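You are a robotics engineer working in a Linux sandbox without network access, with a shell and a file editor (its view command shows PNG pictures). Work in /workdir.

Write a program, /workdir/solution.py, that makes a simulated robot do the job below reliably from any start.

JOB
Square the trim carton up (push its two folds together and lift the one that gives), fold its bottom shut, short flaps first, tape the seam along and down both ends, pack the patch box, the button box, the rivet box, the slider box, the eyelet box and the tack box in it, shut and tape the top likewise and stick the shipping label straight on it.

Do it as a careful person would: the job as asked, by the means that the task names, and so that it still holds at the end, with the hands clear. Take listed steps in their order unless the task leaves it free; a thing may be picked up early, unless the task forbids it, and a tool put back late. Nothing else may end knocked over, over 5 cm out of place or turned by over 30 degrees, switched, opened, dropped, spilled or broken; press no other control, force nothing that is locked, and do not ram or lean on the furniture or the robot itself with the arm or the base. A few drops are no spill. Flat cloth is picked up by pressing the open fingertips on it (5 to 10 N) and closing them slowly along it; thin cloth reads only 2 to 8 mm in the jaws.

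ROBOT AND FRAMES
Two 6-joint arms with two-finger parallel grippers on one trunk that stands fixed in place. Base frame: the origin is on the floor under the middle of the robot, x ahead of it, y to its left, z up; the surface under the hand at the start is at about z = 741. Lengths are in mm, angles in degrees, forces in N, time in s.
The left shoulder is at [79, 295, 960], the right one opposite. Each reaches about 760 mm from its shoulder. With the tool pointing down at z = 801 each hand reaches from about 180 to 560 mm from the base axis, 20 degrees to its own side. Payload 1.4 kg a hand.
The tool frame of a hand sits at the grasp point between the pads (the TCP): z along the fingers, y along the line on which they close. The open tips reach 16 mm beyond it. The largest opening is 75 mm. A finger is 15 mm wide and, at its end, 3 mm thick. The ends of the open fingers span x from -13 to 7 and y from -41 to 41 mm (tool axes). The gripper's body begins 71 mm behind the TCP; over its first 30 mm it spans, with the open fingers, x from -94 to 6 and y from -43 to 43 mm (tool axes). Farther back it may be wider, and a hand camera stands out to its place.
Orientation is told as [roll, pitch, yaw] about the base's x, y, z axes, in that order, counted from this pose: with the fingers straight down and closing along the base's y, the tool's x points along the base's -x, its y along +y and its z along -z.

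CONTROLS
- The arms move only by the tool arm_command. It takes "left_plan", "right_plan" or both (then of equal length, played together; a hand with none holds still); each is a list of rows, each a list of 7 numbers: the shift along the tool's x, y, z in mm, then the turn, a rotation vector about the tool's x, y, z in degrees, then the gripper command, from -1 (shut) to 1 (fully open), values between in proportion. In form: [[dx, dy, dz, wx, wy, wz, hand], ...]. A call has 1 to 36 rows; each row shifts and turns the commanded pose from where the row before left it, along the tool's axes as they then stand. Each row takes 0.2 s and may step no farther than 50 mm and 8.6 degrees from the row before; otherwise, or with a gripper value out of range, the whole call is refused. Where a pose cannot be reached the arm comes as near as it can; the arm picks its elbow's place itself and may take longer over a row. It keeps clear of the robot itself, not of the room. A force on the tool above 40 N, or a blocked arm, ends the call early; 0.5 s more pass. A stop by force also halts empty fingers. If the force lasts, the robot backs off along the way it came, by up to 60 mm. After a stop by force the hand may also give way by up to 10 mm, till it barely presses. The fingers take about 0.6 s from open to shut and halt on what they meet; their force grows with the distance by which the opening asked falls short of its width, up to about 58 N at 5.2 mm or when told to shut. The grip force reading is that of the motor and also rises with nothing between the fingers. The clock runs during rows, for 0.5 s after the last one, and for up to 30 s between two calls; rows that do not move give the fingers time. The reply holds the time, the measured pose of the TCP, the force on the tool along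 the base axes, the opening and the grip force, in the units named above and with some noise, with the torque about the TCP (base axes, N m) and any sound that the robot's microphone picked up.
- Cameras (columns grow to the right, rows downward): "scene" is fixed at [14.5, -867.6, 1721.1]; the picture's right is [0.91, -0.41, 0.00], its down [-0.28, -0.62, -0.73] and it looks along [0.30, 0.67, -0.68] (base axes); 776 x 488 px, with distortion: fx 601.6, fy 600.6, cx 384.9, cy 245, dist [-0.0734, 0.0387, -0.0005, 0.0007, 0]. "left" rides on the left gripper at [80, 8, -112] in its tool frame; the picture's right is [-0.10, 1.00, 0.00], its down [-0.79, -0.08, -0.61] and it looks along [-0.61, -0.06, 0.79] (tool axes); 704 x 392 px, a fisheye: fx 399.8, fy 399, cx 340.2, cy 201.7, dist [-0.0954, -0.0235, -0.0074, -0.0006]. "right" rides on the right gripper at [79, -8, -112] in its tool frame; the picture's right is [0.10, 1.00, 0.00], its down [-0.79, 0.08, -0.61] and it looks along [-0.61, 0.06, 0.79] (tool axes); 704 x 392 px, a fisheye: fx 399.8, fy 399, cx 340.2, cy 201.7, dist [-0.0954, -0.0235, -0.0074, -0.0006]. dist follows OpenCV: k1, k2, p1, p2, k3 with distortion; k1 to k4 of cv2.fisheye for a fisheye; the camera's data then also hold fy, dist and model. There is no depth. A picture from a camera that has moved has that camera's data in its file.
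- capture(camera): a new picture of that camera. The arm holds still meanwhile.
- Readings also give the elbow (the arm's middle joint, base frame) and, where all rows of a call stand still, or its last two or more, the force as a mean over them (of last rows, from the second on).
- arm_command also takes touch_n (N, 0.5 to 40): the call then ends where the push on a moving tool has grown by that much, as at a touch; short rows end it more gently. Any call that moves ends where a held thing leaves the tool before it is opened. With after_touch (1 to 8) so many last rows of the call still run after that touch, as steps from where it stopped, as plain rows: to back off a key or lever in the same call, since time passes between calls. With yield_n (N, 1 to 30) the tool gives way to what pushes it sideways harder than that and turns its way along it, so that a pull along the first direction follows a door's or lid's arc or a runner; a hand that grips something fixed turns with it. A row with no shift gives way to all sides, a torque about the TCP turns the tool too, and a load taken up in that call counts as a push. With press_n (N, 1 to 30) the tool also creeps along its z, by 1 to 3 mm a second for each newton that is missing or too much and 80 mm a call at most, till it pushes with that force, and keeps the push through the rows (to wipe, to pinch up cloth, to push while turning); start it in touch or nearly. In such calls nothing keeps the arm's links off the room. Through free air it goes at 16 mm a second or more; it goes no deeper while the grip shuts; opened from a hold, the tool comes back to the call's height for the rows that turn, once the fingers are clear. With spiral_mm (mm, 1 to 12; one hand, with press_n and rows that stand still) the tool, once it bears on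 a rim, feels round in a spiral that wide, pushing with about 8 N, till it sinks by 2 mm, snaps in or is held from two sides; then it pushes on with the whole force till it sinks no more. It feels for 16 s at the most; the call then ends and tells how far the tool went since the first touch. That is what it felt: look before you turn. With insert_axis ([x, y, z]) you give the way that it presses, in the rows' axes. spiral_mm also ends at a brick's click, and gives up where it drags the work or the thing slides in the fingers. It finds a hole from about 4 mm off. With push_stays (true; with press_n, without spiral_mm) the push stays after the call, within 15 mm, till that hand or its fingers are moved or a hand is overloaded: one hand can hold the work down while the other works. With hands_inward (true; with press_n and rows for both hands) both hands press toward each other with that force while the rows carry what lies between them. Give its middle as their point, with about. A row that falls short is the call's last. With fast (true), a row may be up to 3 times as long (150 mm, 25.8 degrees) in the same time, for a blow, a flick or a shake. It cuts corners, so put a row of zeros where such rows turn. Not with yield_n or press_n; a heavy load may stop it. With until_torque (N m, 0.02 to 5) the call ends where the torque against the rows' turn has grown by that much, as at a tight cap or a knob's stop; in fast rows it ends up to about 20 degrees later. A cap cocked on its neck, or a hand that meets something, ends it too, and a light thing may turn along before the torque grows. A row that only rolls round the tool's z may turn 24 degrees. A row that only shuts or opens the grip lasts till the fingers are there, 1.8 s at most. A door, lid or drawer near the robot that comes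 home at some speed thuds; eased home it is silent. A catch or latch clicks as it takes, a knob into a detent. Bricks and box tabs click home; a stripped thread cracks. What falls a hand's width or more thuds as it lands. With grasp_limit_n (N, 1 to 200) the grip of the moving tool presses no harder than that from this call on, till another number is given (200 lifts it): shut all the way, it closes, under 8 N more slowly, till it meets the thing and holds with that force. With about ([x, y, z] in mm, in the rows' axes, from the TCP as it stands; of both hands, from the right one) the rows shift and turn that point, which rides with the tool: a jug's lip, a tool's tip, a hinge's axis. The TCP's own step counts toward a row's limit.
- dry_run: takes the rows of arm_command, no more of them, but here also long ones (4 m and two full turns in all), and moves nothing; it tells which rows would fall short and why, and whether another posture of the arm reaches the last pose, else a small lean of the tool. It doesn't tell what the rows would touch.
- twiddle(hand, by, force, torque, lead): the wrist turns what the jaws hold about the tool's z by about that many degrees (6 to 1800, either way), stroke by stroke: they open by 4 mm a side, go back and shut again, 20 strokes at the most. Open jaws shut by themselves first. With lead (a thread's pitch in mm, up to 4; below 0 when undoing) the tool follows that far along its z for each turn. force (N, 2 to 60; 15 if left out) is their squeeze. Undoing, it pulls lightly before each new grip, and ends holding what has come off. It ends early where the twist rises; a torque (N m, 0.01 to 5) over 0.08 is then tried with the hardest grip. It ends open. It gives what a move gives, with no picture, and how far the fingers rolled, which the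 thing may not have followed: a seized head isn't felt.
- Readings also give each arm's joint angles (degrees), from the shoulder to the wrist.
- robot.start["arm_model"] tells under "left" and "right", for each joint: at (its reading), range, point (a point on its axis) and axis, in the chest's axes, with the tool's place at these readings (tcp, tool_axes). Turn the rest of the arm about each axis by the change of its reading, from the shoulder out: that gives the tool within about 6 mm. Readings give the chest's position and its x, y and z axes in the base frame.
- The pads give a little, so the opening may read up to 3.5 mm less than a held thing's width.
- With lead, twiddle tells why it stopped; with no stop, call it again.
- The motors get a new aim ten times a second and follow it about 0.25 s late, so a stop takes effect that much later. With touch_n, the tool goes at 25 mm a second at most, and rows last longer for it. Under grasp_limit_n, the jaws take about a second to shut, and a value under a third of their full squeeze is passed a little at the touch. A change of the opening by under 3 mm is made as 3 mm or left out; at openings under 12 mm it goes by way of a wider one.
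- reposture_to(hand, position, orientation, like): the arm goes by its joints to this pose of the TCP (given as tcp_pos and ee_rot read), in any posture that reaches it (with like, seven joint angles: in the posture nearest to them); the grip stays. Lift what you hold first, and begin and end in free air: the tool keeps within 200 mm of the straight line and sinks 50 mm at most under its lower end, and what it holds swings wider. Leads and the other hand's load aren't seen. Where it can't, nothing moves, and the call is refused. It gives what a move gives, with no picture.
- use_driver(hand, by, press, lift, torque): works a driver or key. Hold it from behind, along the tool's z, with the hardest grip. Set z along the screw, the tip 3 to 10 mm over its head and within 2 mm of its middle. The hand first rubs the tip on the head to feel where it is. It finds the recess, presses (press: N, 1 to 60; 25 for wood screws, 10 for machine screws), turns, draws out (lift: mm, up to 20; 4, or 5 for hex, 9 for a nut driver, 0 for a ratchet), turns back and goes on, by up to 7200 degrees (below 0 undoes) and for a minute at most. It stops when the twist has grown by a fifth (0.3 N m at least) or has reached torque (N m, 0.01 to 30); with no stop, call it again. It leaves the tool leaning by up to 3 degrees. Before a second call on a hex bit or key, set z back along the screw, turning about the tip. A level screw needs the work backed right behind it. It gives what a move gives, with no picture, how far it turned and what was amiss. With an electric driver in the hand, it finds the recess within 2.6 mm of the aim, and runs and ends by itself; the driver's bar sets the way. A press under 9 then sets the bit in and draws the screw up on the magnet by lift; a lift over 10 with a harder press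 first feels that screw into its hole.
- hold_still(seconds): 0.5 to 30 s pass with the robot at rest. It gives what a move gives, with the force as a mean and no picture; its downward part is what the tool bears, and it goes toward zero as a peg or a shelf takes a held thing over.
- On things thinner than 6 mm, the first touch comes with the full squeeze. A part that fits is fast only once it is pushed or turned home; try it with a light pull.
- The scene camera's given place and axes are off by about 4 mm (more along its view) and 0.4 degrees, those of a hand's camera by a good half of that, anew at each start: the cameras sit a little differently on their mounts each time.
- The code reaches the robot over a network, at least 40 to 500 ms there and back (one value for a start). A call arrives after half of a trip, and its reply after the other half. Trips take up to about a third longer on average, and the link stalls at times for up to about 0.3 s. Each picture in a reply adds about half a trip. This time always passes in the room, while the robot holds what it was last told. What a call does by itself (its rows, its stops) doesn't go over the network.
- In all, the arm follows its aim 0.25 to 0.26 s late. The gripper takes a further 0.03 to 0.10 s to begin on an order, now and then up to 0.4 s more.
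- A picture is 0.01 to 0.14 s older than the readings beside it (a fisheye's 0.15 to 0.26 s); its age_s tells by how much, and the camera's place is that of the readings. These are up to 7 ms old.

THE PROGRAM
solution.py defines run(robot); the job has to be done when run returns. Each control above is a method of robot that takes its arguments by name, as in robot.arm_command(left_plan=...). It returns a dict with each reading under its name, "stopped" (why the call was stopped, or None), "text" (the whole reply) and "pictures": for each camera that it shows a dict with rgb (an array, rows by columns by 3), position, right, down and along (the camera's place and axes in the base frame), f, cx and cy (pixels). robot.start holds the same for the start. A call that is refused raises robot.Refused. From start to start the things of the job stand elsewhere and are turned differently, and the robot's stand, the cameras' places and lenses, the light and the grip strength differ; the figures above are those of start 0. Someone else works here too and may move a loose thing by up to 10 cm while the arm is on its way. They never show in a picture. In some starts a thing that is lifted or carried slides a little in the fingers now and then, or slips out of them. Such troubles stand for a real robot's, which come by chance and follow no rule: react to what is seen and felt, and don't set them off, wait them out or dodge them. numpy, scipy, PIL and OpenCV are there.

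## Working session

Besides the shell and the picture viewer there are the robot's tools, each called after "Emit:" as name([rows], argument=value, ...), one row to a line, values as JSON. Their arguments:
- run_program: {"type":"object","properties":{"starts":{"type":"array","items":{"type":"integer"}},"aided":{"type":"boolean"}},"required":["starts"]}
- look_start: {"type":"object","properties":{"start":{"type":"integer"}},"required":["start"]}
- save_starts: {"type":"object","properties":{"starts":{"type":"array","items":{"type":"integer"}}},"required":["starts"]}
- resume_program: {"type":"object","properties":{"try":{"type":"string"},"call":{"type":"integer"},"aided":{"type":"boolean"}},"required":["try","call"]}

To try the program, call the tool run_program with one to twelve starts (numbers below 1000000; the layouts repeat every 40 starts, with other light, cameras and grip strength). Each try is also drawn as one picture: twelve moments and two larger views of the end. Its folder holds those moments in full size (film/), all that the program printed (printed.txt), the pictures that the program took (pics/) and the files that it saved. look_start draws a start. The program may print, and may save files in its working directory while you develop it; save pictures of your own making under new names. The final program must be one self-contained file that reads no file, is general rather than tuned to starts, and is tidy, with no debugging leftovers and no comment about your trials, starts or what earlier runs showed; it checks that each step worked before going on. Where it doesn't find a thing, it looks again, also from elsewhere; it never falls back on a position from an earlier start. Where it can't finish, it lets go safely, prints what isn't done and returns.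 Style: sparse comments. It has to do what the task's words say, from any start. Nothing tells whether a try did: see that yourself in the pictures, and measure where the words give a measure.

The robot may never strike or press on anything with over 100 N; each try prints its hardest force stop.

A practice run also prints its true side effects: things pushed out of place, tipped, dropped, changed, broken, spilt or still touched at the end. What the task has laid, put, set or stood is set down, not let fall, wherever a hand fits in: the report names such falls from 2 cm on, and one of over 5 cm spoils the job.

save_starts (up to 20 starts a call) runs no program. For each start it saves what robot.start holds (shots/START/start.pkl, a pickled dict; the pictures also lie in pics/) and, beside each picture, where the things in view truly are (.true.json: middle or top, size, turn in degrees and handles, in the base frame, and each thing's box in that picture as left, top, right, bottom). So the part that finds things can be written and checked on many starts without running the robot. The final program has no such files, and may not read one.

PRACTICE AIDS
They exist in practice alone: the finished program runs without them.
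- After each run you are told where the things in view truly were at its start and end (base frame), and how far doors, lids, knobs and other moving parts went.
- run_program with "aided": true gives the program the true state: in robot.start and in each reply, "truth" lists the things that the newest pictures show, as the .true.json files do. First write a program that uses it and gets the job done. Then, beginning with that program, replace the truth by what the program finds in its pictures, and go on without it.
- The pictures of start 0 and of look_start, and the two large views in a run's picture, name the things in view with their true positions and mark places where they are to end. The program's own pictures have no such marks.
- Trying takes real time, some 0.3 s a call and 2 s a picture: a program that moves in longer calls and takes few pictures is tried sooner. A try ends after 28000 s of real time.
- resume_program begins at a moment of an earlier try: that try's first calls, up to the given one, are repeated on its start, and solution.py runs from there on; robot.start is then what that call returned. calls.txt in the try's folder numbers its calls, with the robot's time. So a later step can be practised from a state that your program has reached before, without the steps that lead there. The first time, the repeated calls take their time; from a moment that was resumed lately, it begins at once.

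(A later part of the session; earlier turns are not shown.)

Emit:
run_program(starts=[250,251,252,253,254,255,256,257,258,259])

```text
start 250: the program ran to its end; ended at 1374 s after 676 calls; force stops 0; side effects: none; picture: runs/132_start250/film.png
truly, at the start (base frame, mm): patch box middle [311.0, 314.0, 758.0], turned -26.0 degrees; trim carton inside top [411.0, -25.0, 829.0], turned -99.0 degrees; button box middle [631.0, 198.0, 757.0], turned -42.0 degrees; rivet box middle [488.0, 338.0, 755.0], turned -135.0 degrees; slider box middle [515.0, 255.0, 755.0], turned 17.0 degrees; eyelet box middle [321.0, 188.0, 754.0], turned 6.0 degrees; tack box middle [406.0, 292.0, 754.0], turned -110.0 degrees; shipping label middle [529.0, -416.0, 815.0], turned -82.0 degrees; trim carton back bottom flap middle [336.0, -185.0, 753.0], turned to 0.0 degrees (shut 90.0, open 0.0); trim carton front bottom flap middle [362.0, -17.0, 743.0], turned to 0.0 degrees (shut 90.0, open 0.0); trim carton right bottom flap middle [335.0, -221.0, 746.0], turned to -0.0 degrees (shut 90.0, open 0.0); trim carton left bottom flap middle [372.0, 17.0, 750.0], turned to 0.0 degrees (shut 90.0, open 0.0); trim carton back wall middle [429.0, -200.0, 753.0], turned to 178.0 degrees (shut 90.0, open 0.0); trim carton right wall middle [423.0, -235.0, 746.0], turned to 2.0 degrees (shut 90.0, open 0.0); trim carton left wall middle [460.0, 3.0, 750.0], turned to 2.0 degrees (shut 90.0, open 0.0); trim carton back top flap middle [522.0, -214.0, 753.0], turned to 0.0 degrees (shut 90.0, open 0.0)
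truly, at the end (base frame, mm): trim carton middle [505.0, -14.0, 793.0], turned -104.0 degrees; shipping label middle [374.0, 15.0, 846.0], turned -14.0 degrees; trim carton right top flap middle [400.0, -73.0, 835.0], turned to 96.2 degrees (shut 90.0, open 0.0); trim carton back top flap middle [377.0, 11.0, 844.0], turned to 90.3 degrees (shut 90.0, open 0.0); trim carton left top flap middle [440.0, 80.0, 837.0], turned to 94.1 degrees (shut 90.0, open 0.0); trim carton right wall middle [391.0, -115.0, 793.0], turned to 87.7 degrees (shut 90.0, open 0.0); trim carton back wall middle [335.0, 21.0, 793.0], turned to 92.3 degrees (shut 90.0, open 0.0); trim carton front top flap middle [463.0, -4.0, 844.0], turned to 90.3 degrees (shut 90.0, open 0.0); trim carton left wall middle [449.0, 122.0, 793.0], turned to 87.7 degrees (shut 90.0, open 0.0)
truly, parts that move: trim carton back bottom flap turns from 90 (shut) to 0 (open) degrees: 0 at the start, -2.6 to 90.4 on the way, 90 at the end; trim carton front bottom flap turns from 90 (shut) to 0 (open) degrees: 0 at the start, -1.4 to 90.5 on the way, 90 at the end; trim carton right bottom flap turns from 90 (shut) to 0 (open) degrees: -0 at the start, -0 to 159.7 on the way, 93.3 at the end; trim carton left bottom flap turns from 90 (shut) to 0 (open) degrees: 0 at the start, 0 to 169.8 on the way, 95.3 at the end; trim carton back wall turns from 90 (shut) to 0 (open) degrees: 178 at the start, 45 to 178 on the way, 92.3 at the end; trim carton right wall turns from 90 (shut) to 0 (open) degrees: 2 at the start, 2 to 135 on the way, 87.7 at the end; trim carton left wall turns from 90 (shut) to 0 (open) degrees: 2 at the start, 2 to 135 on the way, 87.7 at the end; trim carton back top flap turns from 90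 (shut) to 0 (open) degrees: 0 at the start, -1.2 to 90.5 on the way, 90.3 at the end
The carton is packed, taped and labelled.

start 251: the program ran to its end; ended at 1394 s after 708 calls; force stops 1, the hardest at 40 N; side effects: none; picture: runs/132_start251/film.png
truly, at the start (base frame, mm): trim carton middle [402.0, -32.0, 743.0], turned -105.0 degrees; patch box middle [488.0, 307.0, 758.0], turned -25.0 degrees; trim carton inside top [359.0, -20.0, 829.0], turned -105.0 degrees; button box middle [503.0, 174.0, 757.0], turned 166.0 degrees; rivet box middle [293.0, 221.0, 755.0], turned 5.0 degrees; slider box middle [390.0, 196.0, 755.0], turned 25.0 degrees; eyelet box middle [403.0, 330.0, 754.0], turned 102.0 degrees; tack box middle [289.0, 366.0, 754.0], turned 159.0 degrees; shipping label middle [449.0, -405.0, 815.0], turned -88.0 degrees; trim carton back bottom flap middle [268.0, -172.0, 753.0], turned to 0.0 degrees (shut 90.0, open 0.0); trim carton back wall middle [358.0, -196.0, 753.0], turned to 178.0 degrees (shut 90.0, open 0.0); trim carton front bottom flap middle [312.0, -7.0, 743.0], turned to 0.0 degrees (shut 90.0, open 0.0); trim carton left bottom flap middle [324.0, 25.0, 750.0], turned to 0.0 degrees (shut 90.0, open 0.0); trim carton right bottom flap middle [262.0, -206.0, 746.0], turned to -0.0 degrees (shut 90.0, open 0.0); trim carton left wall middle [411.0, 2.0, 750.0], turned to 2.0 degrees (shut 90.0, open 0.0); trim carton right wall middle [349.0, -230.0, 746.0], turned to 2.0 degrees (shut 90.0, open 0.0)
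truly, at the end (base frame, mm): trim carton middle [507.0, -16.0, 793.0], turned -105.0 degrees; shipping label middle [377.0, 11.0, 846.0], turned -14.0 degrees; trim carton right top flap middle [401.0, -73.0, 836.0], turned to 95.8 degrees (shut 90.0, open 0.0); trim carton back top flap middle [380.0, 11.0, 844.0], turned to 90.3 degrees (shut 90.0, open 0.0); trim carton right wall middle [391.0, -115.0, 793.0], turned to 87.7 degrees (shut 90.0, open 0.0); trim carton left top flap middle [444.0, 78.0, 837.0], turned to 94.6 degrees (shut 90.0, open 0.0); trim carton back wall middle [338.0, 22.0, 793.0], turned to 92.3 degrees (shut 90.0, open 0.0); trim carton front top flap middle [466.0, -5.0, 844.0], turned to 90.3 degrees (shut 90.0, open 0.0); trim carton left wall middle [454.0, 120.0, 793.0], turned to 87.7 degrees (shut 90.0, open 0.0)
truly, parts that move: trim carton back bottom flap turns from 90 (shut) to 0 (open) degrees: 0 at the start, 0 to 90.5 on the way, 90 at the end; trim carton back wall turns from 90 (shut) to 0 (open) degrees: 178 at the start, 45 to 178 on the way, 92.3 at the end; trim carton front bottom flap turns from 90 (shut) to 0 (open) degrees: 0 at the start, -1 to 90.5 on the way, 90 at the end; trim carton left bottom flap turns from 90 (shut) to 0 (open) degrees: 0 at the start, 0 to 165.7 on the way, 91.4 at the end; trim carton right bottom flap turns from 90 (shut) to 0 (open) degrees: -0 at the start, -0.1 to 160.4 on the way, 93.5 at the end; trim carton left wall turns from 90 (shut) to 0 (open) degrees: 2 at the start, 2 to 135 on the way, 87.7 at the end; trim carton right wall turns from 90 (shut) to 0 (open) degrees: 2 at the start, 2 to 135 on the way, 87.7 at the end; trim carton front top flap turns from 90 (shut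) to 0 (open) degrees: 0 at the start, 0 to 90.4 on the way, 90.3 at the end
The carton is packed, taped and labelled.

start 252: the program ran to its end; ended at 1529 s after 784 calls; force stops 0; side effects: none; picture: runs/132_start252/film.png
truly, at the start (base frame, mm): trim carton middle [459.0, -84.0, 743.0], turned -83.0 degrees; patch box middle [545.0, 222.0, 758.0], turned -107.0 degrees; trim carton inside top [415.0, -89.0, 829.0], turned -83.0 degrees; button box middle [434.0, 199.0, 757.0], turned 160.0 degrees; rivet box middle [348.0, 204.0, 755.0], turned 75.0 degrees; slider box middle [401.0, 287.0, 755.0], turned -178.0 degrees; eyelet box middle [615.0, -11.0, 755.0], turned 99.0 degrees; tack box middle [625.0, 65.0, 755.0], turned -139.0 degrees; shipping label middle [498.0, -456.0, 815.0], turned -94.0 degrees; trim carton front bottom flap middle [366.0, -95.0, 743.0], turned to 0.0 degrees (shut 90.0, open 0.0); trim carton left bottom flap middle [365.0, -60.0, 750.0], turned to 0.0 degrees (shut 90.0, open 0.0); trim carton back bottom flap middle [387.0, -264.0, 753.0], turned to 0.0 degrees (shut 90.0, open 0.0); trim carton left wall middle [455.0, -49.0, 750.0], turned to 2.0 degrees (shut 90.0, open 0.0); trim carton back wall middle [480.0, -252.0, 753.0], turned to 178.0 degrees (shut 90.0, open 0.0); trim carton left top flap middle [544.0, -38.0, 750.0], turned to 0.0 degrees (shut 90.0, open 0.0); trim carton front top flap middle [552.0, -72.0, 743.0], turned to 0.0 degrees (shut 90.0, open 0.0)
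truly, at the end (base frame, mm): trim carton middle [511.0, -11.0, 793.0], turned -101.0 degrees; shipping label middle [373.0, 6.0, 846.0], turned -12.0 degrees; trim carton right top flap middle [409.0, -75.0, 835.0], turned to 96.4 degrees (shut 90.0, open 0.0); trim carton back top flap middle [382.0, 7.0, 844.0], turned to 90.3 degrees (shut 90.0, open 0.0); trim carton right wall middle [402.0, -117.0, 793.0], turned to 87.7 degrees (shut 90.0, open 0.0); trim carton left top flap middle [442.0, 79.0, 837.0], turned to 94.4 degrees (shut 90.0, open 0.0); trim carton front top flap middle [469.0, -3.0, 844.0], turned to 90.3 degrees (shut 90.0, open 0.0); trim carton back wall middle [339.0, 15.0, 793.0], turned to 92.3 degrees (shut 90.0, open 0.0); trim carton left wall middle [448.0, 122.0, 793.0], turned to 87.7 degrees (shut 90.0, open 0.0)
truly, parts that move: trim carton front bottom flap turns from 90 (shut) to 0 (open) degrees: 0 at the start, -2.5 to 90.4 on the way, 90 at the end; trim carton left bottom flap turns from 90 (shut) to 0 (open) degrees: 0 at the start, 0 to 159.8 on the way, 89.7 at the end; trim carton back bottom flap turns from 90 (shut) to 0 (open) degrees: 0 at the start, -2.5 to 90.5 on the way, 90 at the end; trim carton left wall turns from 90 (shut) to 0 (open) degrees: 2 at the start, 2 to 135 on the way, 87.7 at the end; trim carton back wall turns from 90 (shut) to 0 (open) degrees: 178 at the start, 45 to 178 on the way, 92.3 at the end; trim carton left top flap turns from 90 (shut) to 0 (open) degrees: 0 at the start, 0 to 161.9 on the way, 94.4 at the end; trim carton front top flap turns from 90 (shut) to 0 (open) degrees: 0 at the start, 0 to 90.4 on the way, 90.3 at the end; trim carton back top flap turns from 90 (shut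) to 0 (open) degrees: 0 at the start, -0.4 to 90.5 on the way, 90.3 at the end
The carton is packed, taped and labelled.

start 253: the program ran to its end; ended at 1455 s after 745 calls; force stops 0; side effects: none; picture: runs/132_start253/film.png
truly, at the start (base frame, mm): trim carton middle [416.0, 47.0, 743.0], turned -83.0 degrees; patch box middle [462.0, 240.0, 759.0], turned 47.0 degrees; trim carton inside top [372.0, 41.0, 829.0], turned -83.0 degrees; button box middle [692.0, 176.0, 757.0], turned -91.0 degrees; rivet box middle [700.0, 280.0, 755.0], turned -112.0 degrees; slider box middle [357.0, 374.0, 755.0], turned -65.0 degrees; eyelet box middle [572.0, 490.0, 754.0], turned -60.0 degrees; tack box middle [600.0, 352.0, 754.0], turned 18.0 degrees; shipping label middle [558.0, -303.0, 815.0], turned -96.0 degrees; trim carton left bottom flap middle [323.0, 70.0, 750.0], turned to 0.0 degrees (shut 90.0, open 0.0); trim carton back bottom flap middle [346.0, -133.0, 753.0], turned to 0.0 degrees (shut 90.0, open 0.0); trim carton front bottom flap middle [323.0, 35.0, 743.0], turned to 0.0 degrees (shut 90.0, open 0.0); trim carton left wall middle [412.0, 82.0, 750.0], turned to 2.0 degrees (shut 90.0, open 0.0); trim carton right bottom flap middle [354.0, -168.0, 746.0], turned to -0.0 degrees (shut 90.0, open 0.0); trim carton back wall middle [439.0, -121.0, 753.0], turned to 178.0 degrees (shut 90.0, open 0.0); trim carton left top flap middle [501.0, 94.0, 750.0], turned to 0.0 degrees (shut 90.0, open 0.0)
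truly, at the end (base frame, mm): trim carton middle [504.0, -19.0, 793.0], turned -104.0 degrees; shipping label middle [377.0, 15.0, 846.0], turned -14.0 degrees; trim carton right top flap middle [399.0, -77.0, 836.0], turned to 95.8 degrees (shut 90.0, open 0.0); trim carton back top flap middle [377.0, 6.0, 844.0], turned to 90.3 degrees (shut 90.0, open 0.0); trim carton right wall middle [390.0, -119.0, 793.0], turned to 87.7 degrees (shut 90.0, open 0.0); trim carton left top flap middle [440.0, 75.0, 837.0], turned to 94.1 degrees (shut 90.0, open 0.0); trim carton back wall middle [335.0, 17.0, 793.0], turned to 92.3 degrees (shut 90.0, open 0.0); trim carton front top flap middle [463.0, -9.0, 844.0], turned to 90.3 degrees (shut 90.0, open 0.0); trim carton left wall middle [449.0, 117.0, 793.0], turned to 87.7 degrees (shut 90.0, open 0.0)
truly, parts that move: trim carton left bottom flap turns from 90 (shut) to 0 (open) degrees: 0 at the start, 0 to 168.6 on the way, 94.5 at the end; trim carton back bottom flap turns from 90 (shut) to 0 (open) degrees: 0 at the start, -4.1 to 90.5 on the way, 90 at the end; trim carton front bottom flap turns from 90 (shut) to 0 (open) degrees: 0 at the start, -2.1 to 90.5 on the way, 90 at the end; trim carton left wall turns from 90 (shut) to 0 (open) degrees: 2 at the start, 2 to 135 on the way, 87.7 at the end; trim carton right bottom flap turns from 90 (shut) to 0 (open) degrees: -0 at the start, -0.1 to 159.8 on the way, 93.6 at the end; trim carton back wall turns from 90 (shut) to 0 (open) degrees: 178 at the start, 45 to 178 on the way, 92.3 at the end; trim carton left top flap turns from 90 (shut) to 0 (open) degrees: 0 at the start, 0 to 161.8 on the way, 94.1 at the end; trim carton right wall turns from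 90 (shut) to 0 (open) degrees: 2 at the start, 2 to 135 on the way, 87.7 at the end
The carton is packed, taped and labelled.

start 254: the program ran to its end; ended at 1526 s after 714 calls; force stops 0; side effects: none; picture: runs/132_start254/film.png
truly, at the start (base frame, mm): trim carton middle [318.0, -86.0, 743.0], turned -78.0 degrees; patch box middle [576.0, 189.0, 758.0], turned 171.0 degrees; trim carton inside top [274.0, -95.0, 829.0], turned -78.0 degrees; button box middle [408.0, 261.0, 757.0], turned 136.0 degrees; rivet box middle [432.0, 160.0, 755.0], turned 122.0 degrees; slider box middle [387.0, 357.0, 755.0], turned -134.0 degrees; eyelet box middle [572.0, -55.0, 755.0], turned -44.0 degrees; tack box middle [575.0, 283.0, 754.0], turned 133.0 degrees; shipping label middle [450.0, -465.0, 815.0], turned -90.0 degrees; trim carton left wall middle [311.0, -52.0, 750.0], turned to 2.0 degrees (shut 90.0, open 0.0); trim carton front bottom flap middle [226.0, -105.0, 743.0], turned to 0.0 degrees (shut 90.0, open 0.0); trim carton left bottom flap middle [223.0, -70.0, 750.0], turned to 0.0 degrees (shut 90.0, open 0.0); trim carton back wall middle [353.0, -252.0, 753.0], turned to 178.0 degrees (shut 90.0, open 0.0); trim carton front top flap middle [410.0, -67.0, 743.0], turned to 0.0 degrees (shut 90.0, open 0.0); trim carton left top flap middle [399.0, -33.0, 750.0], turned to 0.0 degrees (shut 90.0, open 0.0); trim carton back bottom flap middle [261.0, -271.0, 753.0], turned to 0.0 degrees (shut 90.0, open 0.0)
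truly, at the end (base frame, mm): trim carton middle [502.0, -18.0, 793.0], turned -105.0 degrees; shipping label middle [376.0, 17.0, 846.0], turned -15.0 degrees; trim carton back top flap middle [375.0, 10.0, 844.0], turned to 90.3 degrees (shut 90.0, open 0.0); trim carton right top flap middle [395.0, -74.0, 835.0], turned to 97.3 degrees (shut 90.0, open 0.0); trim carton left top flap middle [439.0, 77.0, 838.0], turned to 93.3 degrees (shut 90.0, open 0.0); trim carton back wall middle [333.0, 21.0, 793.0], turned to 92.3 degrees (shut 90.0, open 0.0); trim carton right wall middle [386.0, -116.0, 793.0], turned to 87.7 degrees (shut 90.0, open 0.0); trim carton front top flap middle [460.0, -7.0, 844.0], turned to 90.2 degrees (shut 90.0, open 0.0); trim carton left wall middle [449.0, 119.0, 793.0], turned to 87.7 degrees (shut 90.0, open 0.0)
truly, parts that move: trim carton left wall turns from 90 (shut) to 0 (open) degrees: 2 at the start, 2 to 135 on the way, 87.7 at the end; trim carton front bottom flap turns from 90 (shut) to 0 (open) degrees: 0 at the start, -1.4 to 90.4 on the way, 90 at the end; trim carton left bottom flap turns from 90 (shut) to 0 (open) degrees: 0 at the start, 0 to 162.2 on the way, 90.8 at the end; trim carton back wall turns from 90 (shut) to 0 (open) degrees: 178 at the start, 45 to 178 on the way, 92.3 at the end; trim carton front top flap turns from 90 (shut) to 0 (open) degrees: 0 at the start, 0 to 90.4 on the way, 90.2 at the end; trim carton left top flap turns from 90 (shut) to 0 (open) degrees: 0 at the start, 0 to 160 on the way, 93.3 at the end; trim carton back bottom flap turns from 90 (shut) to 0 (open) degrees: 0 at the start, 0 to 90.5 on the way, 90 at the end; trim carton back top flap turns from 90 (shut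) to 0 (open) degrees: 0 at the start, -1.2 to 90.5 on the way, 90.3 at the end
The carton is packed, taped and labelled.

start 255: the program ran to its end; ended at 1331 s after 717 calls; force stops 0; side effects: none; picture: runs/132_start255/film.png
truly, at the start (base frame, mm): trim carton middle [383.0, -143.0, 743.0], turned -97.0 degrees; patch box middle [408.0, 67.0, 758.0], turned 130.0 degrees; trim carton inside top [338.0, -138.0, 829.0], turned -97.0 degrees; button box middle [364.0, 294.0, 757.0], turned -103.0 degrees; rivet box middle [553.0, 278.0, 755.0], turned 169.0 degrees; slider box middle [357.0, 181.0, 755.0], turned -97.0 degrees; eyelet box middle [567.0, 108.0, 754.0], turned 56.0 degrees; tack box middle [284.0, 94.0, 754.0], turned 168.0 degrees; shipping label middle [540.0, -513.0, 815.0], turned -80.0 degrees; trim carton left wall middle [387.0, -108.0, 750.0], turned to 2.0 degrees (shut 90.0, open 0.0); trim carton back wall middle [363.0, -312.0, 753.0], turned to 178.0 degrees (shut 90.0, open 0.0); trim carton front top flap middle [476.0, -154.0, 743.0], turned to 0.0 degrees (shut 90.0, open 0.0); trim carton front bottom flap middle [289.0, -132.0, 743.0], turned to 0.0 degrees (shut 90.0, open 0.0); trim carton left top flap middle [476.0, -118.0, 750.0], turned to 0.0 degrees (shut 90.0, open 0.0); trim carton left bottom flap middle [297.0, -98.0, 750.0], turned to 0.0 degrees (shut 90.0, open 0.0); trim carton back top flap middle [456.0, -323.0, 753.0], turned to 0.0 degrees (shut 90.0, open 0.0)
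truly, at the end (base frame, mm): trim carton middle [509.0, -18.0, 793.0], turned -105.0 degrees; shipping label middle [377.0, 11.0, 846.0], turned -14.0 degrees; trim carton right top flap middle [402.0, -75.0, 835.0], turned to 96.4 degrees (shut 90.0, open 0.0); trim carton back top flap middle [381.0, 9.0, 844.0], turned to 90.3 degrees (shut 90.0, open 0.0); trim carton right wall middle [393.0, -117.0, 793.0], turned to 87.7 degrees (shut 90.0, open 0.0); trim carton left top flap middle [446.0, 76.0, 838.0], turned to 93.4 degrees (shut 90.0, open 0.0); trim carton back wall middle [339.0, 20.0, 793.0], turned to 92.3 degrees (shut 90.0, open 0.0); trim carton front top flap middle [467.0, -7.0, 844.0], turned to 90.2 degrees (shut 90.0, open 0.0); trim carton left wall middle [455.0, 119.0, 793.0], turned to 87.7 degrees (shut 90.0, open 0.0)
truly, parts that move: trim carton left wall turns from 90 (shut) to 0 (open) degrees: 2 at the start, 2 to 135 on the way, 87.7 at the end; trim carton back wall turns from 90 (shut) to 0 (open) degrees: 178 at the start, 45 to 178 on the way, 92.3 at the end; trim carton front top flap turns from 90 (shut) to 0 (open) degrees: 0 at the start, 0 to 90.4 on the way, 90.2 at the end; trim carton front bottom flap turns from 90 (shut) to 0 (open) degrees: 0 at the start, -0.8 to 90.4 on the way, 90 at the end; trim carton left top flap turns from 90 (shut) to 0 (open) degrees: 0 at the start, 0 to 161.9 on the way, 93.4 at the end; trim carton left bottom flap turns from 90 (shut) to 0 (open) degrees: 0 at the start, 0 to 161.6 on the way, 90.3 at the end; trim carton back top flap turns from 90 (shut) to 0 (open) degrees: 0 at the start, -1.5 to 90.5 on the way, 90.3 at the end; trim carton back bottom flap turns from 90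 (shut) to 0 (open) degrees: 0 at the start, -0.3 to 90.5 on the way, 90 at the end
The carton is packed, taped and labelled.

start 256: the program ran to its end; ended at 1352 s after 698 calls; force stops 0; side effects: none; picture: runs/132_start256/film.png
truly, at the start (base frame, mm): trim carton middle [473.0, -79.0, 743.0], turned -96.0 degrees; patch box middle [466.0, 305.0, 758.0], turned 75.0 degrees; trim carton inside top [429.0, -74.0, 829.0], turned -96.0 degrees; button box middle [418.0, 174.0, 757.0], turned 18.0 degrees; rivet box middle [643.0, 286.0, 755.0], turned 24.0 degrees; slider box middle [363.0, 290.0, 755.0], turned 139.0 degrees; eyelet box middle [525.0, 117.0, 754.0], turned -33.0 degrees; tack box middle [300.0, 173.0, 754.0], turned -152.0 degrees; shipping label middle [483.0, -465.0, 815.0], turned -88.0 degrees; trim carton front bottom flap middle [380.0, -69.0, 743.0], turned to 0.0 degrees (shut 90.0, open 0.0); trim carton left bottom flap middle [387.0, -34.0, 750.0], turned to 0.0 degrees (shut 90.0, open 0.0); trim carton back bottom flap middle [362.0, -238.0, 753.0], turned to 0.0 degrees (shut 90.0, open 0.0); trim carton left wall middle [477.0, -44.0, 750.0], turned to 2.0 degrees (shut 90.0, open 0.0); trim carton back wall middle [455.0, -248.0, 753.0], turned to 178.0 degrees (shut 90.0, open 0.0); trim carton left top flap middle [566.0, -53.0, 750.0], turned to 0.0 degrees (shut 90.0, open 0.0); trim carton front top flap middle [566.0, -89.0, 743.0], turned to 0.0 degrees (shut 90.0, open 0.0)
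truly, at the end (base frame, mm): trim carton middle [507.0, -11.0, 793.0], turned -103.0 degrees; shipping label middle [374.0, 13.0, 846.0], turned -14.0 degrees; trim carton right top flap middle [403.0, -71.0, 835.0], turned to 96.4 degrees (shut 90.0, open 0.0); trim carton back top flap middle [379.0, 12.0, 844.0], turned to 90.3 degrees (shut 90.0, open 0.0); trim carton left top flap middle [441.0, 82.0, 837.0], turned to 94.0 degrees (shut 90.0, open 0.0); trim carton right wall middle [394.0, -114.0, 793.0], turned to 87.7 degrees (shut 90.0, open 0.0); trim carton back wall middle [336.0, 21.0, 793.0], turned to 92.3 degrees (shut 90.0, open 0.0); trim carton front top flap middle [465.0, -1.0, 844.0], turned to 90.3 degrees (shut 90.0, open 0.0); trim carton left wall middle [449.0, 124.0, 793.0], turned to 87.7 degrees (shut 90.0, open 0.0); trim carton front bottom flap middle [465.0, -1.0, 743.0], turned to 90.0 degrees (shut 90.0, open 0.0)
truly, parts that move: trim carton front bottom flap turns from 90 (shut) to 0 (open) degrees: 0 at the start, -0.8 to 90.4 on the way, 90 at the end; trim carton left bottom flap turns from 90 (shut) to 0 (open) degrees: 0 at the start, 0 to 161.5 on the way, 89.7 at the end; trim carton back bottom flap turns from 90 (shut) to 0 (open) degrees: 0 at the start, 0 to 90.4 on the way, 90 at the end; trim carton left wall turns from 90 (shut) to 0 (open) degrees: 2 at the start, 2 to 135 on the way, 87.7 at the end; trim carton back wall turns from 90 (shut) to 0 (open) degrees: 178 at the start, 45 to 178 on the way, 92.3 at the end; trim carton left top flap turns from 90 (shut) to 0 (open) degrees: 0 at the start, 0 to 161.6 on the way, 94 at the end; trim carton front top flap turns from 90 (shut) to 0 (open) degrees: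 0 at the start, 0 to 90.4 on the way, 90.3 at the end; trim carton back top flap turns from 90 (shut) to 0 (open) degrees: 0 at the start, -0.9 to 90.5 on the way, 90.3 at the end
The carton is packed, taped and labelled.

start 257: the program ran to its end; ended at 1319 s after 712 calls; force stops 0; side effects: none; picture: runs/132_start257/film.png
truly, at the start (base frame, mm): trim carton middle [509.0, -104.0, 743.0], turned -123.0 degrees; patch box middle [380.0, 255.0, 758.0], turned -159.0 degrees; trim carton inside top [471.0, -80.0, 829.0], turned -123.0 degrees; button box middle [561.0, 365.0, 757.0], turned -151.0 degrees; rivet box middle [478.0, 339.0, 755.0], turned -78.0 degrees; slider box middle [577.0, 179.0, 755.0], turned 23.0 degrees; eyelet box middle [429.0, 156.0, 754.0], turned 123.0 degrees; tack box middle [681.0, 181.0, 754.0], turned -18.0 degrees; shipping label middle [671.0, -459.0, 815.0], turned -118.0 degrees; trim carton back bottom flap middle [338.0, -196.0, 753.0], turned to 0.0 degrees (shut 90.0, open 0.0); trim carton front bottom flap middle [430.0, -53.0, 743.0], turned to 0.0 degrees (shut 90.0, open 0.0); trim carton left bottom flap middle [452.0, -26.0, 750.0], turned to 0.0 degrees (shut 90.0, open 0.0); trim carton right bottom flap middle [322.0, -227.0, 746.0], turned to -0.0 degrees (shut 90.0, open 0.0); trim carton back wall middle [416.0, -247.0, 753.0], turned to 178.0 degrees (shut 90.0, open 0.0); trim carton left wall middle [528.0, -75.0, 750.0], turned to 2.0 degrees (shut 90.0, open 0.0); trim carton back top flap middle [495.0, -298.0, 753.0], turned to 0.0 degrees (shut 90.0, open 0.0)
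truly, at the end (base frame, mm): trim carton middle [506.0, -17.0, 793.0], turned -104.0 degrees; shipping label middle [373.0, 9.0, 846.0], turned -16.0 degrees; trim carton right top flap middle [400.0, -76.0, 836.0], turned to 95.9 degrees (shut 90.0, open 0.0); trim carton back top flap middle [378.0, 8.0, 844.0], turned to 90.3 degrees (shut 90.0, open 0.0); trim carton left top flap middle [441.0, 76.0, 838.0], turned to 92.6 degrees (shut 90.0, open 0.0); trim carton right wall middle [391.0, -118.0, 793.0], turned to 87.7 degrees (shut 90.0, open 0.0); trim carton back wall middle [336.0, 18.0, 793.0], turned to 92.3 degrees (shut 90.0, open 0.0); trim carton front top flap middle [464.0, -7.0, 844.0], turned to 90.2 degrees (shut 90.0, open 0.0); trim carton left wall middle [450.0, 119.0, 793.0], turned to 87.7 degrees (shut 90.0, open 0.0)
truly, parts that move: trim carton back bottom flap turns from 90 (shut) to 0 (open) degrees: 0 at the start, 0 to 90.4 on the way, 90 at the end; trim carton front bottom flap turns from 90 (shut) to 0 (open) degrees: 0 at the start, -0.2 to 90.4 on the way, 90 at the end; trim carton left bottom flap turns from 90 (shut) to 0 (open) degrees: 0 at the start, 0 to 164.2 on the way, 91 at the end; trim carton right bottom flap turns from 90 (shut) to 0 (open) degrees: -0 at the start, -0 to 159.4 on the way, 93.3 at the end; trim carton back wall turns from 90 (shut) to 0 (open) degrees: 178 at the start, 45 to 178 on the way, 92.3 at the end; trim carton left wall turns from 90 (shut) to 0 (open) degrees: 2 at the start, 2 to 135 on the way, 87.7 at the end; trim carton back top flap turns from 90 (shut) to 0 (open) degrees: 0 at the start, -1.1 to 90.4 on the way, 90.3 at the end; trim carton front top flap turns from 90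 (shut) to 0 (open) degrees: 0 at the start, 0 to 90.3 on the way, 90.2 at the end
The carton is packed, taped and labelled.

start 258: the program ran to its end; ended at 1323 s after 662 calls; force stops 0; side effects: none; picture: runs/132_start258/film.png
truly, at the start (base frame, mm): trim carton middle [313.0, 43.0, 743.0], turned -87.0 degrees; patch box middle [592.0, 93.0, 758.0], turned -125.0 degrees; trim carton inside top [268.0, 41.0, 829.0], turned -87.0 degrees; button box middle [339.0, 318.0, 757.0], turned 113.0 degrees; rivet box middle [425.0, 262.0, 755.0], turned 68.0 degrees; slider box middle [246.0, 385.0, 755.0], turned -112.0 degrees; eyelet box middle [523.0, 315.0, 754.0], turned -140.0 degrees; tack box middle [605.0, 199.0, 754.0], turned 75.0 degrees; shipping label middle [516.0, -362.0, 815.0], turned -82.0 degrees; trim carton back bottom flap middle [227.0, -132.0, 753.0], turned to 0.0 degrees (shut 90.0, open 0.0); trim carton back wall middle [321.0, -127.0, 753.0], turned to 178.0 degrees (shut 90.0, open 0.0); trim carton front bottom flap middle [219.0, 38.0, 743.0], turned to 0.0 degrees (shut 90.0, open 0.0); trim carton left bottom flap middle [221.0, 73.0, 750.0], turned to 0.0 degrees (shut 90.0, open 0.0); trim carton left wall middle [311.0, 78.0, 750.0], turned to 2.0 degrees (shut 90.0, open 0.0); trim carton back top flap middle [415.0, -123.0, 753.0], turned to 0.0 degrees (shut 90.0, open 0.0); trim carton front top flap middle [407.0, 47.0, 743.0], turned to 0.0 degrees (shut 90.0, open 0.0)
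truly, at the end (base frame, mm): trim carton middle [505.0, -17.0, 793.0], turned -105.0 degrees; shipping label middle [373.0, 12.0, 846.0], turned -16.0 degrees; trim carton right top flap middle [398.0, -74.0, 836.0], turned to 95.9 degrees (shut 90.0, open 0.0); trim carton back top flap middle [377.0, 10.0, 844.0], turned to 90.3 degrees (shut 90.0, open 0.0); trim carton left top flap middle [442.0, 78.0, 837.0], turned to 93.5 degrees (shut 90.0, open 0.0); trim carton right wall middle [389.0, -116.0, 793.0], turned to 87.7 degrees (shut 90.0, open 0.0); trim carton back wall middle [335.0, 21.0, 793.0], turned to 92.3 degrees (shut 90.0, open 0.0); trim carton left wall middle [451.0, 120.0, 793.0], turned to 87.7 degrees (shut 90.0, open 0.0); trim carton front top flap middle [463.0, -6.0, 844.0], turned to 90.2 degrees (shut 90.0, open 0.0)
truly, parts that move: trim carton back bottom flap turns from 90 (shut) to 0 (open) degrees: 0 at the start, 0 to 90.4 on the way, 90 at the end; trim carton back wall turns from 90 (shut) to 0 (open) degrees: 178 at the start, 45 to 178 on the way, 92.3 at the end; trim carton front bottom flap turns from 90 (shut) to 0 (open) degrees: 0 at the start, -1.4 to 90.4 on the way, 90 at the end; trim carton left bottom flap turns from 90 (shut) to 0 (open) degrees: 0 at the start, 0 to 163.1 on the way, 91.3 at the end; trim carton left wall turns from 90 (shut) to 0 (open) degrees: 2 at the start, 2 to 135 on the way, 87.7 at the end; trim carton back top flap turns from 90 (shut) to 0 (open) degrees: 0 at the start, -1.3 to 90.4 on the way, 90.3 at the end; trim carton front top flap turns from 90 (shut) to 0 (open) degrees: 0 at the start, 0 to 90.4 on the way, 90.2 at the end; trim carton left top flap turns from 90 (shut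) to 0 (open) degrees: 0 at the start, 0 to 160.9 on the way, 93.5 at the end
The carton is packed, taped and labelled.

start 259: the program ran to its end; ended at 1673 s after 724 calls; force stops 0; side effects: none; picture: runs/132_start259/film.png
truly, at the start (base frame, mm): trim carton middle [455.0, -101.0, 743.0], turned -101.0 degrees; patch box middle [493.0, 251.0, 758.0], turned 92.0 degrees; trim carton inside top [411.0, -92.0, 829.0], turned -101.0 degrees; button box middle [356.0, 304.0, 757.0], turned -99.0 degrees; rivet box middle [489.0, 162.0, 755.0], turned -69.0 degrees; slider box middle [597.0, 190.0, 755.0], turned -92.0 degrees; eyelet box middle [284.0, 147.0, 754.0], turned 89.0 degrees; tack box middle [393.0, 214.0, 754.0], turned 10.0 degrees; shipping label middle [580.0, -399.0, 815.0], turned -77.0 degrees; trim carton front bottom flap middle [363.0, -83.0, 743.0], turned to 0.0 degrees (shut 90.0, open 0.0); trim carton left bottom flap middle [373.0, -50.0, 750.0], turned to 0.0 degrees (shut 90.0, open 0.0); trim carton left wall middle [461.0, -66.0, 750.0], turned to 2.0 degrees (shut 90.0, open 0.0); trim carton back bottom flap middle [332.0, -250.0, 753.0], turned to 0.0 degrees (shut 90.0, open 0.0); trim carton right bottom flap middle [329.0, -286.0, 746.0], turned to -0.0 degrees (shut 90.0, open 0.0); trim carton back wall middle [424.0, -268.0, 753.0], turned to 178.0 degrees (shut 90.0, open 0.0); trim carton right wall middle [417.0, -302.0, 746.0], turned to 2.0 degrees (shut 90.0, open 0.0)
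truly, at the end (base frame, mm): trim carton middle [505.0, -17.0, 793.0], turned -104.0 degrees; shipping label middle [374.0, 10.0, 846.0], turned -14.0 degrees; trim carton right top flap middle [400.0, -76.0, 836.0], turned to 95.9 degrees (shut 90.0, open 0.0); trim carton back top flap middle [377.0, 8.0, 844.0], turned to 90.3 degrees (shut 90.0, open 0.0); trim carton right wall middle [391.0, -118.0, 793.0], turned to 87.7 degrees (shut 90.0, open 0.0); trim carton left top flap middle [440.0, 77.0, 836.0], turned to 95.6 degrees (shut 90.0, open 0.0); trim carton back wall middle [335.0, 18.0, 793.0], turned to 92.3 degrees (shut 90.0, open 0.0); trim carton front top flap middle [463.0, -6.0, 844.0], turned to 90.3 degrees (shut 90.0, open 0.0); trim carton left wall middle [449.0, 119.0, 793.0], turned to 87.7 degrees (shut 90.0, open 0.0)
truly, parts that move: trim carton front bottom flap turns from 90 (shut) to 0 (open) degrees: 0 at the start, -0.6 to 90.4 on the way, 90 at the end; trim carton left bottom flap turns from 90 (shut) to 0 (open) degrees: 0 at the start, 0 to 163.7 on the way, 92.9 at the end; trim carton left wall turns from 90 (shut) to 0 (open) degrees: 2 at the start, 2 to 135 on the way, 87.7 at the end; trim carton back bottom flap turns from 90 (shut) to 0 (open) degrees: 0 at the start, 0 to 90.5 on the way, 90 at the end; trim carton right bottom flap turns from 90 (shut) to 0 (open) degrees: -0 at the start, -0 to 160.1 on the way, 91.7 at the end; trim carton back wall turns from 90 (shut) to 0 (open) degrees: 178 at the start, 45 to 178 on the way, 92.3 at the end; trim carton right wall turns from 90 (shut) to 0 (open) degrees: 2 at the start, 2 to 135 on the way, 87.7 at the end; trim carton left top flap turns from 90 (shut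) to 0 (open) degrees: 0 at the start, 0 to 160.8 on the way, 95.6 at the end
The carton is packed, taped and labelled.
```

```bash
cd /workdir && ls runs/132_start251 runs/132_start251/film | head -40; ls runs/132_start251/pics | wc -l; grep -n -i "force\|stopped" runs/132_start251/calls.txt | cut -c1-220 | head -20; head -5 runs/132_start251/calls.txt | cut -c1-200; cat tmp/tl.py; cat src/z_run.py
```

```text
runs/132_start251:
calls.txt
film
film.png
pics
printed.txt
solution.py

runs/132_start251/film:
00_0s.png
01_42s.png
02_116s.png
03_165s.png
04_242s.png
05_341s.png
06_472s.png
07_655s.png
08_899s.png
09_1051s.png
10_1229s.png
11_1394s.png
272
1 2.5 s arm_command
2 2.6 s capture
3 2.9 s capture
4 5.5 s arm_command
5 5.6 s capture
exec(open('/workdir/tmp/lib.py').read())
rows=[]
for f in sorted(glob.glob('/workdir/runs/%s_start*/see_*_end.pkl'%sys.argv[1])):
    k,vs,(C,sg)=load(f); v=vs[0]; out=C.seam*sg; D=np.arange(10,75)
    pts=np.array([[C.top()+out*(LONG+BOARD)-EZ*d+C.across*a for a in (-42,-12,-5,5,12,42)] for d in D])
    rich=hsv(v.sample(pts,blur(v.rgb,1.))*v.gain)[1]; on=np.median(rich[:,1:-1],1)-rich[:,[0,-1]].min(1)>0.17
    L=next((d for d,o in zip(D,on) if not o and d>26),99)
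    t=open(f.split('see_')[0]+'log.txt').read(); m=[x for x in re.finditer(r'#(\d+) roll \(134, -\d\d, 42, -4, -1\) at \S+,(-?\d+) ' if sg>0 else r'#(\d+) roll \(-136, -49, -3, 5\) at \S+,(-?\d+) ',t) if int(x[1])<v.n]
    rows.append((sg,C.centre[2]>850,L,int(m[-1][2]) if m else 0,name(f)))
for sg in (1,-1):
    for b in (True,False):
        print('near' if sg>0 else 'far','bottom' if b else 'top',' '.join('%d(%d)'%(r[2],r[3]) for r in sorted(rows) if r[0]==sg and r[1]==b))


def steps(job):
    def shut(end):
        return [("fold the short %s flaps" % end, job.fold_short_flaps), ("fold the long %s flaps" % end, job.fold_long_flaps),
                ("tape the %s" % end, job.tape)]

    return [("look the table over", job.survey), ("make room for the carton", job.make_room), ("square the carton up", job.square_up),
            ("stand it bottom up", job.stand_on_its_top), ("get the tape gun ready", job.ready_gun), *shut("bottom"),
            ("turn the carton over", job.turn_over), *(("pack the %s" % name, partial(job.pack, name)) for name in BOXES), *shut("top"),
            ("put the tape gun back", job.return_gun), ("lay the label on", job.lay_label), ("press the label down", job.press_label)]


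def carry_out(job, step, tries=10):
    """Returns what went wrong last, if the step did not work in the end."""
    trouble = None
    for _ in range(tries):
        try:
            if trouble:
                job.recover()
            step()
            return None
        except Exception as error:
            trouble = str(error)
            note("TROUBLE", error=error)
    return trouble


def run(robot):
    job = Job(robot)
    todo = steps(job)
    for k, (what, step) in enumerate(todo):
        trouble = carry_out(job, step)
        if trouble:
            with suppress(Failed, robot.Refused):
                job.let_go()
                job.arms.travel(left=WATCH[0], right=WATCH[0], grip=OPEN)
            print("Could not %s: %s." % (what, trouble))
            print("Not done: %s." % ", ".join(what for what, _ in todo[k:]))
            return
    print("The carton is packed, taped and labelled.")
```

View /workdir/runs/132_start251/film.png

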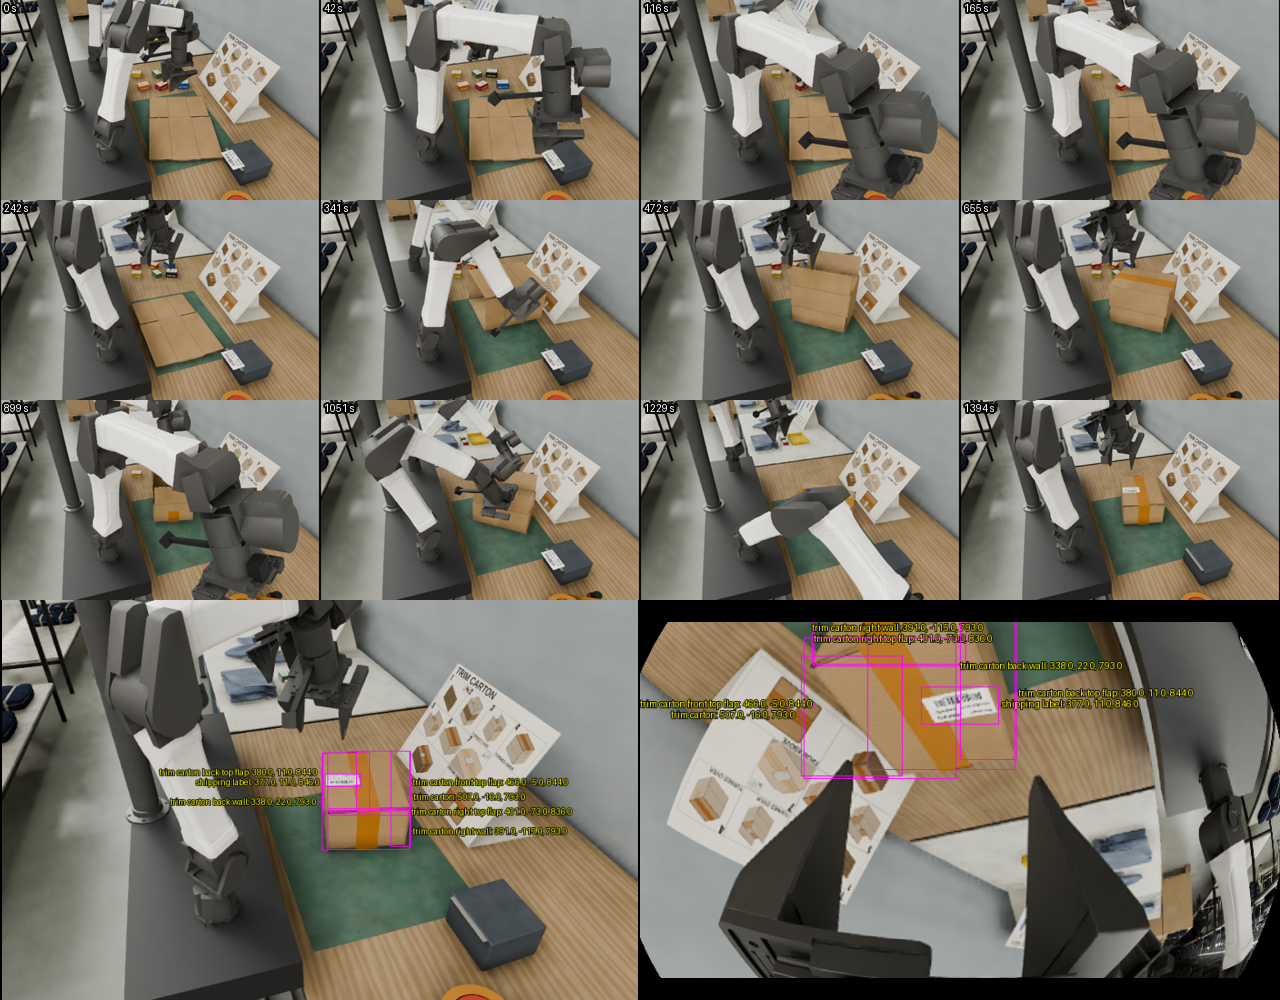

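```bash
cd /workdir/tmp && cat > ends.py <<'E'
import cv2,glob,sys,numpy as np
ims=[]
for d in sorted(glob.glob('/workdir/runs/%s_start*'%sys.argv[1])):
    im=cv2.imread(sorted(glob.glob(d+'/film/11_*'))[0]); h,w=im.shape[:2]
    im=cv2.resize(im[int(h*.18):, int(w*.32):int(w*.98)],(400,312),interpolation=cv2.INTER_AREA)
    cv2.putText(im,d[-3:],(4,16),0,0.6,(0,255,255),2); ims.append(im)
while len(ims)%4: ims.append(ims[0]*0)
cv2.imwrite('m.png',np.vstack([np.hstack(ims[k:k+4]) for k in range(0,len(ims),4)]))
E
python3 ends.py 132; cd ..; cut -d' ' -f4- runs/132_start251/calls.txt | sort | uniq -c; ls runs/132_start251/pics | tail -12; cat runs/132_start25*/printed.txt | sort | uniq -c
```

```text
    575 arm_command
    133 capture
736_left.json
736_left.png
745_left.json
745_left.png
747_left.json
747_left.png
761_left.json
761_left.png
763_left.json
763_left.png
764_right.json
764_right.png
     10 The carton is packed, taped and labelled.
```

View /workdir/tmp/m.png

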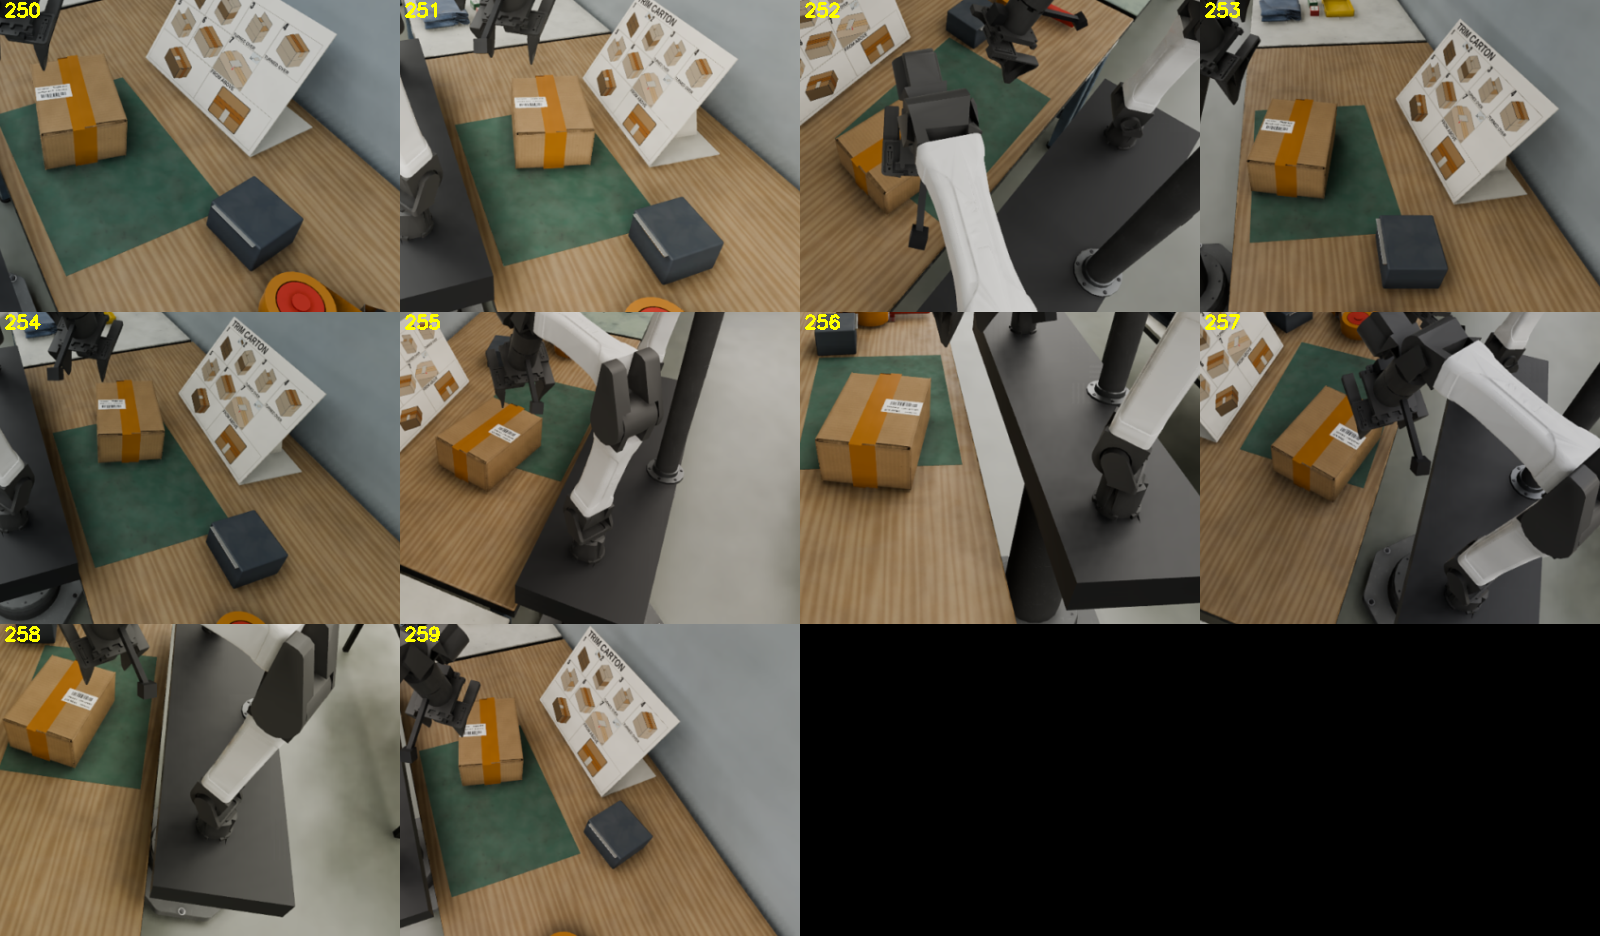

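```bash
cd /workdir/tmp && cat ../src/i_label.py && ls ../*.png *.png 2>/dev/null | grep -i leaf; python3 - <<'E'
import cv2,glob,numpy as np
ims=[]
for s in (250,252,253,256):
    d='/workdir/runs/132_start%d'%s
    f=sorted(glob.glob(d+'/pics/*_left.png'))[-1]; ims.append(cv2.imread(f))
im=cv2.imread(sorted(glob.glob('/workdir/runs/132_start250/film/11_*'))[0]); print(im.shape)
h,w=im.shape[:2]; c=cv2.resize(im[int(h*.17):int(h*.6),int(w*.55):int(w*.9)],None,fx=3.7,fy=3.7,interpolation=cv2.INTER_CUBIC)
g=np.vstack([np.hstack(ims[:2]),np.hstack(ims[2:])]); g=cv2.resize(g,None,fx=.7,fy=.7,interpolation=cv2.INTER_AREA)
c=cv2.resize(c,None,fx=g.shape[0]/c.shape[0],fy=g.shape[0]/c.shape[0]); cv2.imwrite('m.png',np.hstack([g,c[:g.shape[0]]]))
E
```

```text
    # ------------------------------------------------------------ the label

    def take_label(self):
        """Peels the label off the feeder; returns how far the fingers are turned from its short side."""
        arms = self.arms

        def way(how):
            side, pitch, steeper = how
            return [label_grip(self.label, side, pitch + steeper * min(off / 45, 1), off, up) for off, up in ((45, 10), (25, 0), (0, 0), (6, 14), (30, 50))]

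        arms.room["feeder"] = feeder_blocks(self.label)[:1]
        arms.jaws("right", opening(28))
        # Steep fingers would push the label off the feeder instead of bending its edge up.
        slants = itertools.product((0, 8, -8, 15, -15, 22, -22, 30, -30), (25, 29), (0, 16))
        how = arms.easiest("right", [(how, way(how)) for how in slants], 7)[1]
        if how is None:
            raise Failed("the label is out of reach")
        arms.travel(right=way(how)[0], still=2)
        view = arms.picture("right")
        label = fit_label(view, self.label, feeder=True)
        note("label %s" % (how,), keep=("label", [view], self.label), found=label)
        if label is None:
            arms.room["feeder"] = feeder_blocks(self.label)
            self.label = self.look_for("label", partial(find_label, table=self.table), "right")
            raise Failed("the label is not where it was")
        self.label = label
        arms.reach("right", way(how)[1], 3)
        arms.reach("right", way(how)[2], 2)
        for grip in (opening(16), opening(10), opening(4)):
            arms.jaws("right", grip)
        arms.jaws("right", SHUT, grasp_limit_n=200)
        arms.go(right=way(how)[3:], step=6)
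        return how[0]

    def label_spot(self):
        """Across a long flap, clear of its edge."""
        carton = self.carton
        return carton.top() + carton.across * 40, np.column_stack([-carton.seam, -carton.across, EZ])

    def fingertip(self, label, u, v, up, force=0):
        """The command that puts the shut left hand over a point of the label."""
        at = (label[0] + label[1] @ V(u, v, 0) - self.carton.top()) @ self.carton.R
        pose, tip = fingertips_astride(self.carton, at[0], 0, up, -at[1])
        return self.arms.bend("left", pose, -EZ * force, tip)

    def see_label(self):
        spot = self.label_spot()
        self.arms.travel(left=back(self.fingertip(spot, -9, 0, 0), 75), grip=SHUT, still=2)
        view = self.arms.picture("left")
        label = fit_label(view, spot)
        note("label", keep=("label", [view], spot), found=label)
        return label

    def lay_label(self):
        """The right hand lays the label on the carton, and slips out from under it while the left holds it down."""
        self.bring((420, 0), upright(-15))
        arms, spot = self.arms, self.label_spot()
        if self.label_tried and self.see_label():
            return
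        side, self.label_tried = self.take_label(), True
        arms.travel(right=label_grip(spot, side, 35, -6, 50))
        arms.reach("right", label_grip(spot, side, 35, -6, 28), 3)
        arms.go(right=[label_grip(spot, side, 35, -5, 14), arms.bend("right", label_grip(spot, side, 35, -2, 3), -EZ * 3, TIP)], step=4)
        label = self.see_label() or spot
        finger = partial(self.fingertip, label, min(-9, -2 - (label[0] - spot[0]) @ spot[1][:, 0]), 0)
        arms.reach("left", finger(14), 2)
        arms.go(left=[finger(0, 7)] * 3, step=4)
        arms.go(right=(*label_grip(spot, side, 35, -2, 6), opening(6)), rows=4)
        # The glue holds the lower finger against a straight pull, but peels as the finger rears.
        arms.go(right=[label_grip(spot, side, *row) for row in ((44, 1, 6), (53, 5, 6), (56, 12, 7), (56, 20, 8), (56, 30, 10))], step=4)
        arms.go(right=label_grip(spot, side, 45, 60, 60), left=finger(14), step=12)
        arms.go(left=back(finger(0), 75))
        if not self.see_label():
            raise Failed("the label is not on the carton")

    def press_label(self):
        arms, label = self.arms, self.see_label()
        if label:
            finger = partial(self.fingertip, label)
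            arms.reach("left", finger(-13, 0, 14), 2)
            for v in (0, 15, 30, -15, -30):
                arms.go(left=[finger(u, v, *how) for u in (-13, 0, 13) for how in ((12,), (0, 6), (0, 6), (12,))], step=9)
            arms.go(left=back(finger(0, 0, 12), 60))
            label = self.see_label()
        self.watch()
        if not label or abs(label[1][:, 0] @ self.carton.across) > sin(10):
            raise Failed("the label does not lie straight on the carton")
(400, 640, 3)
```

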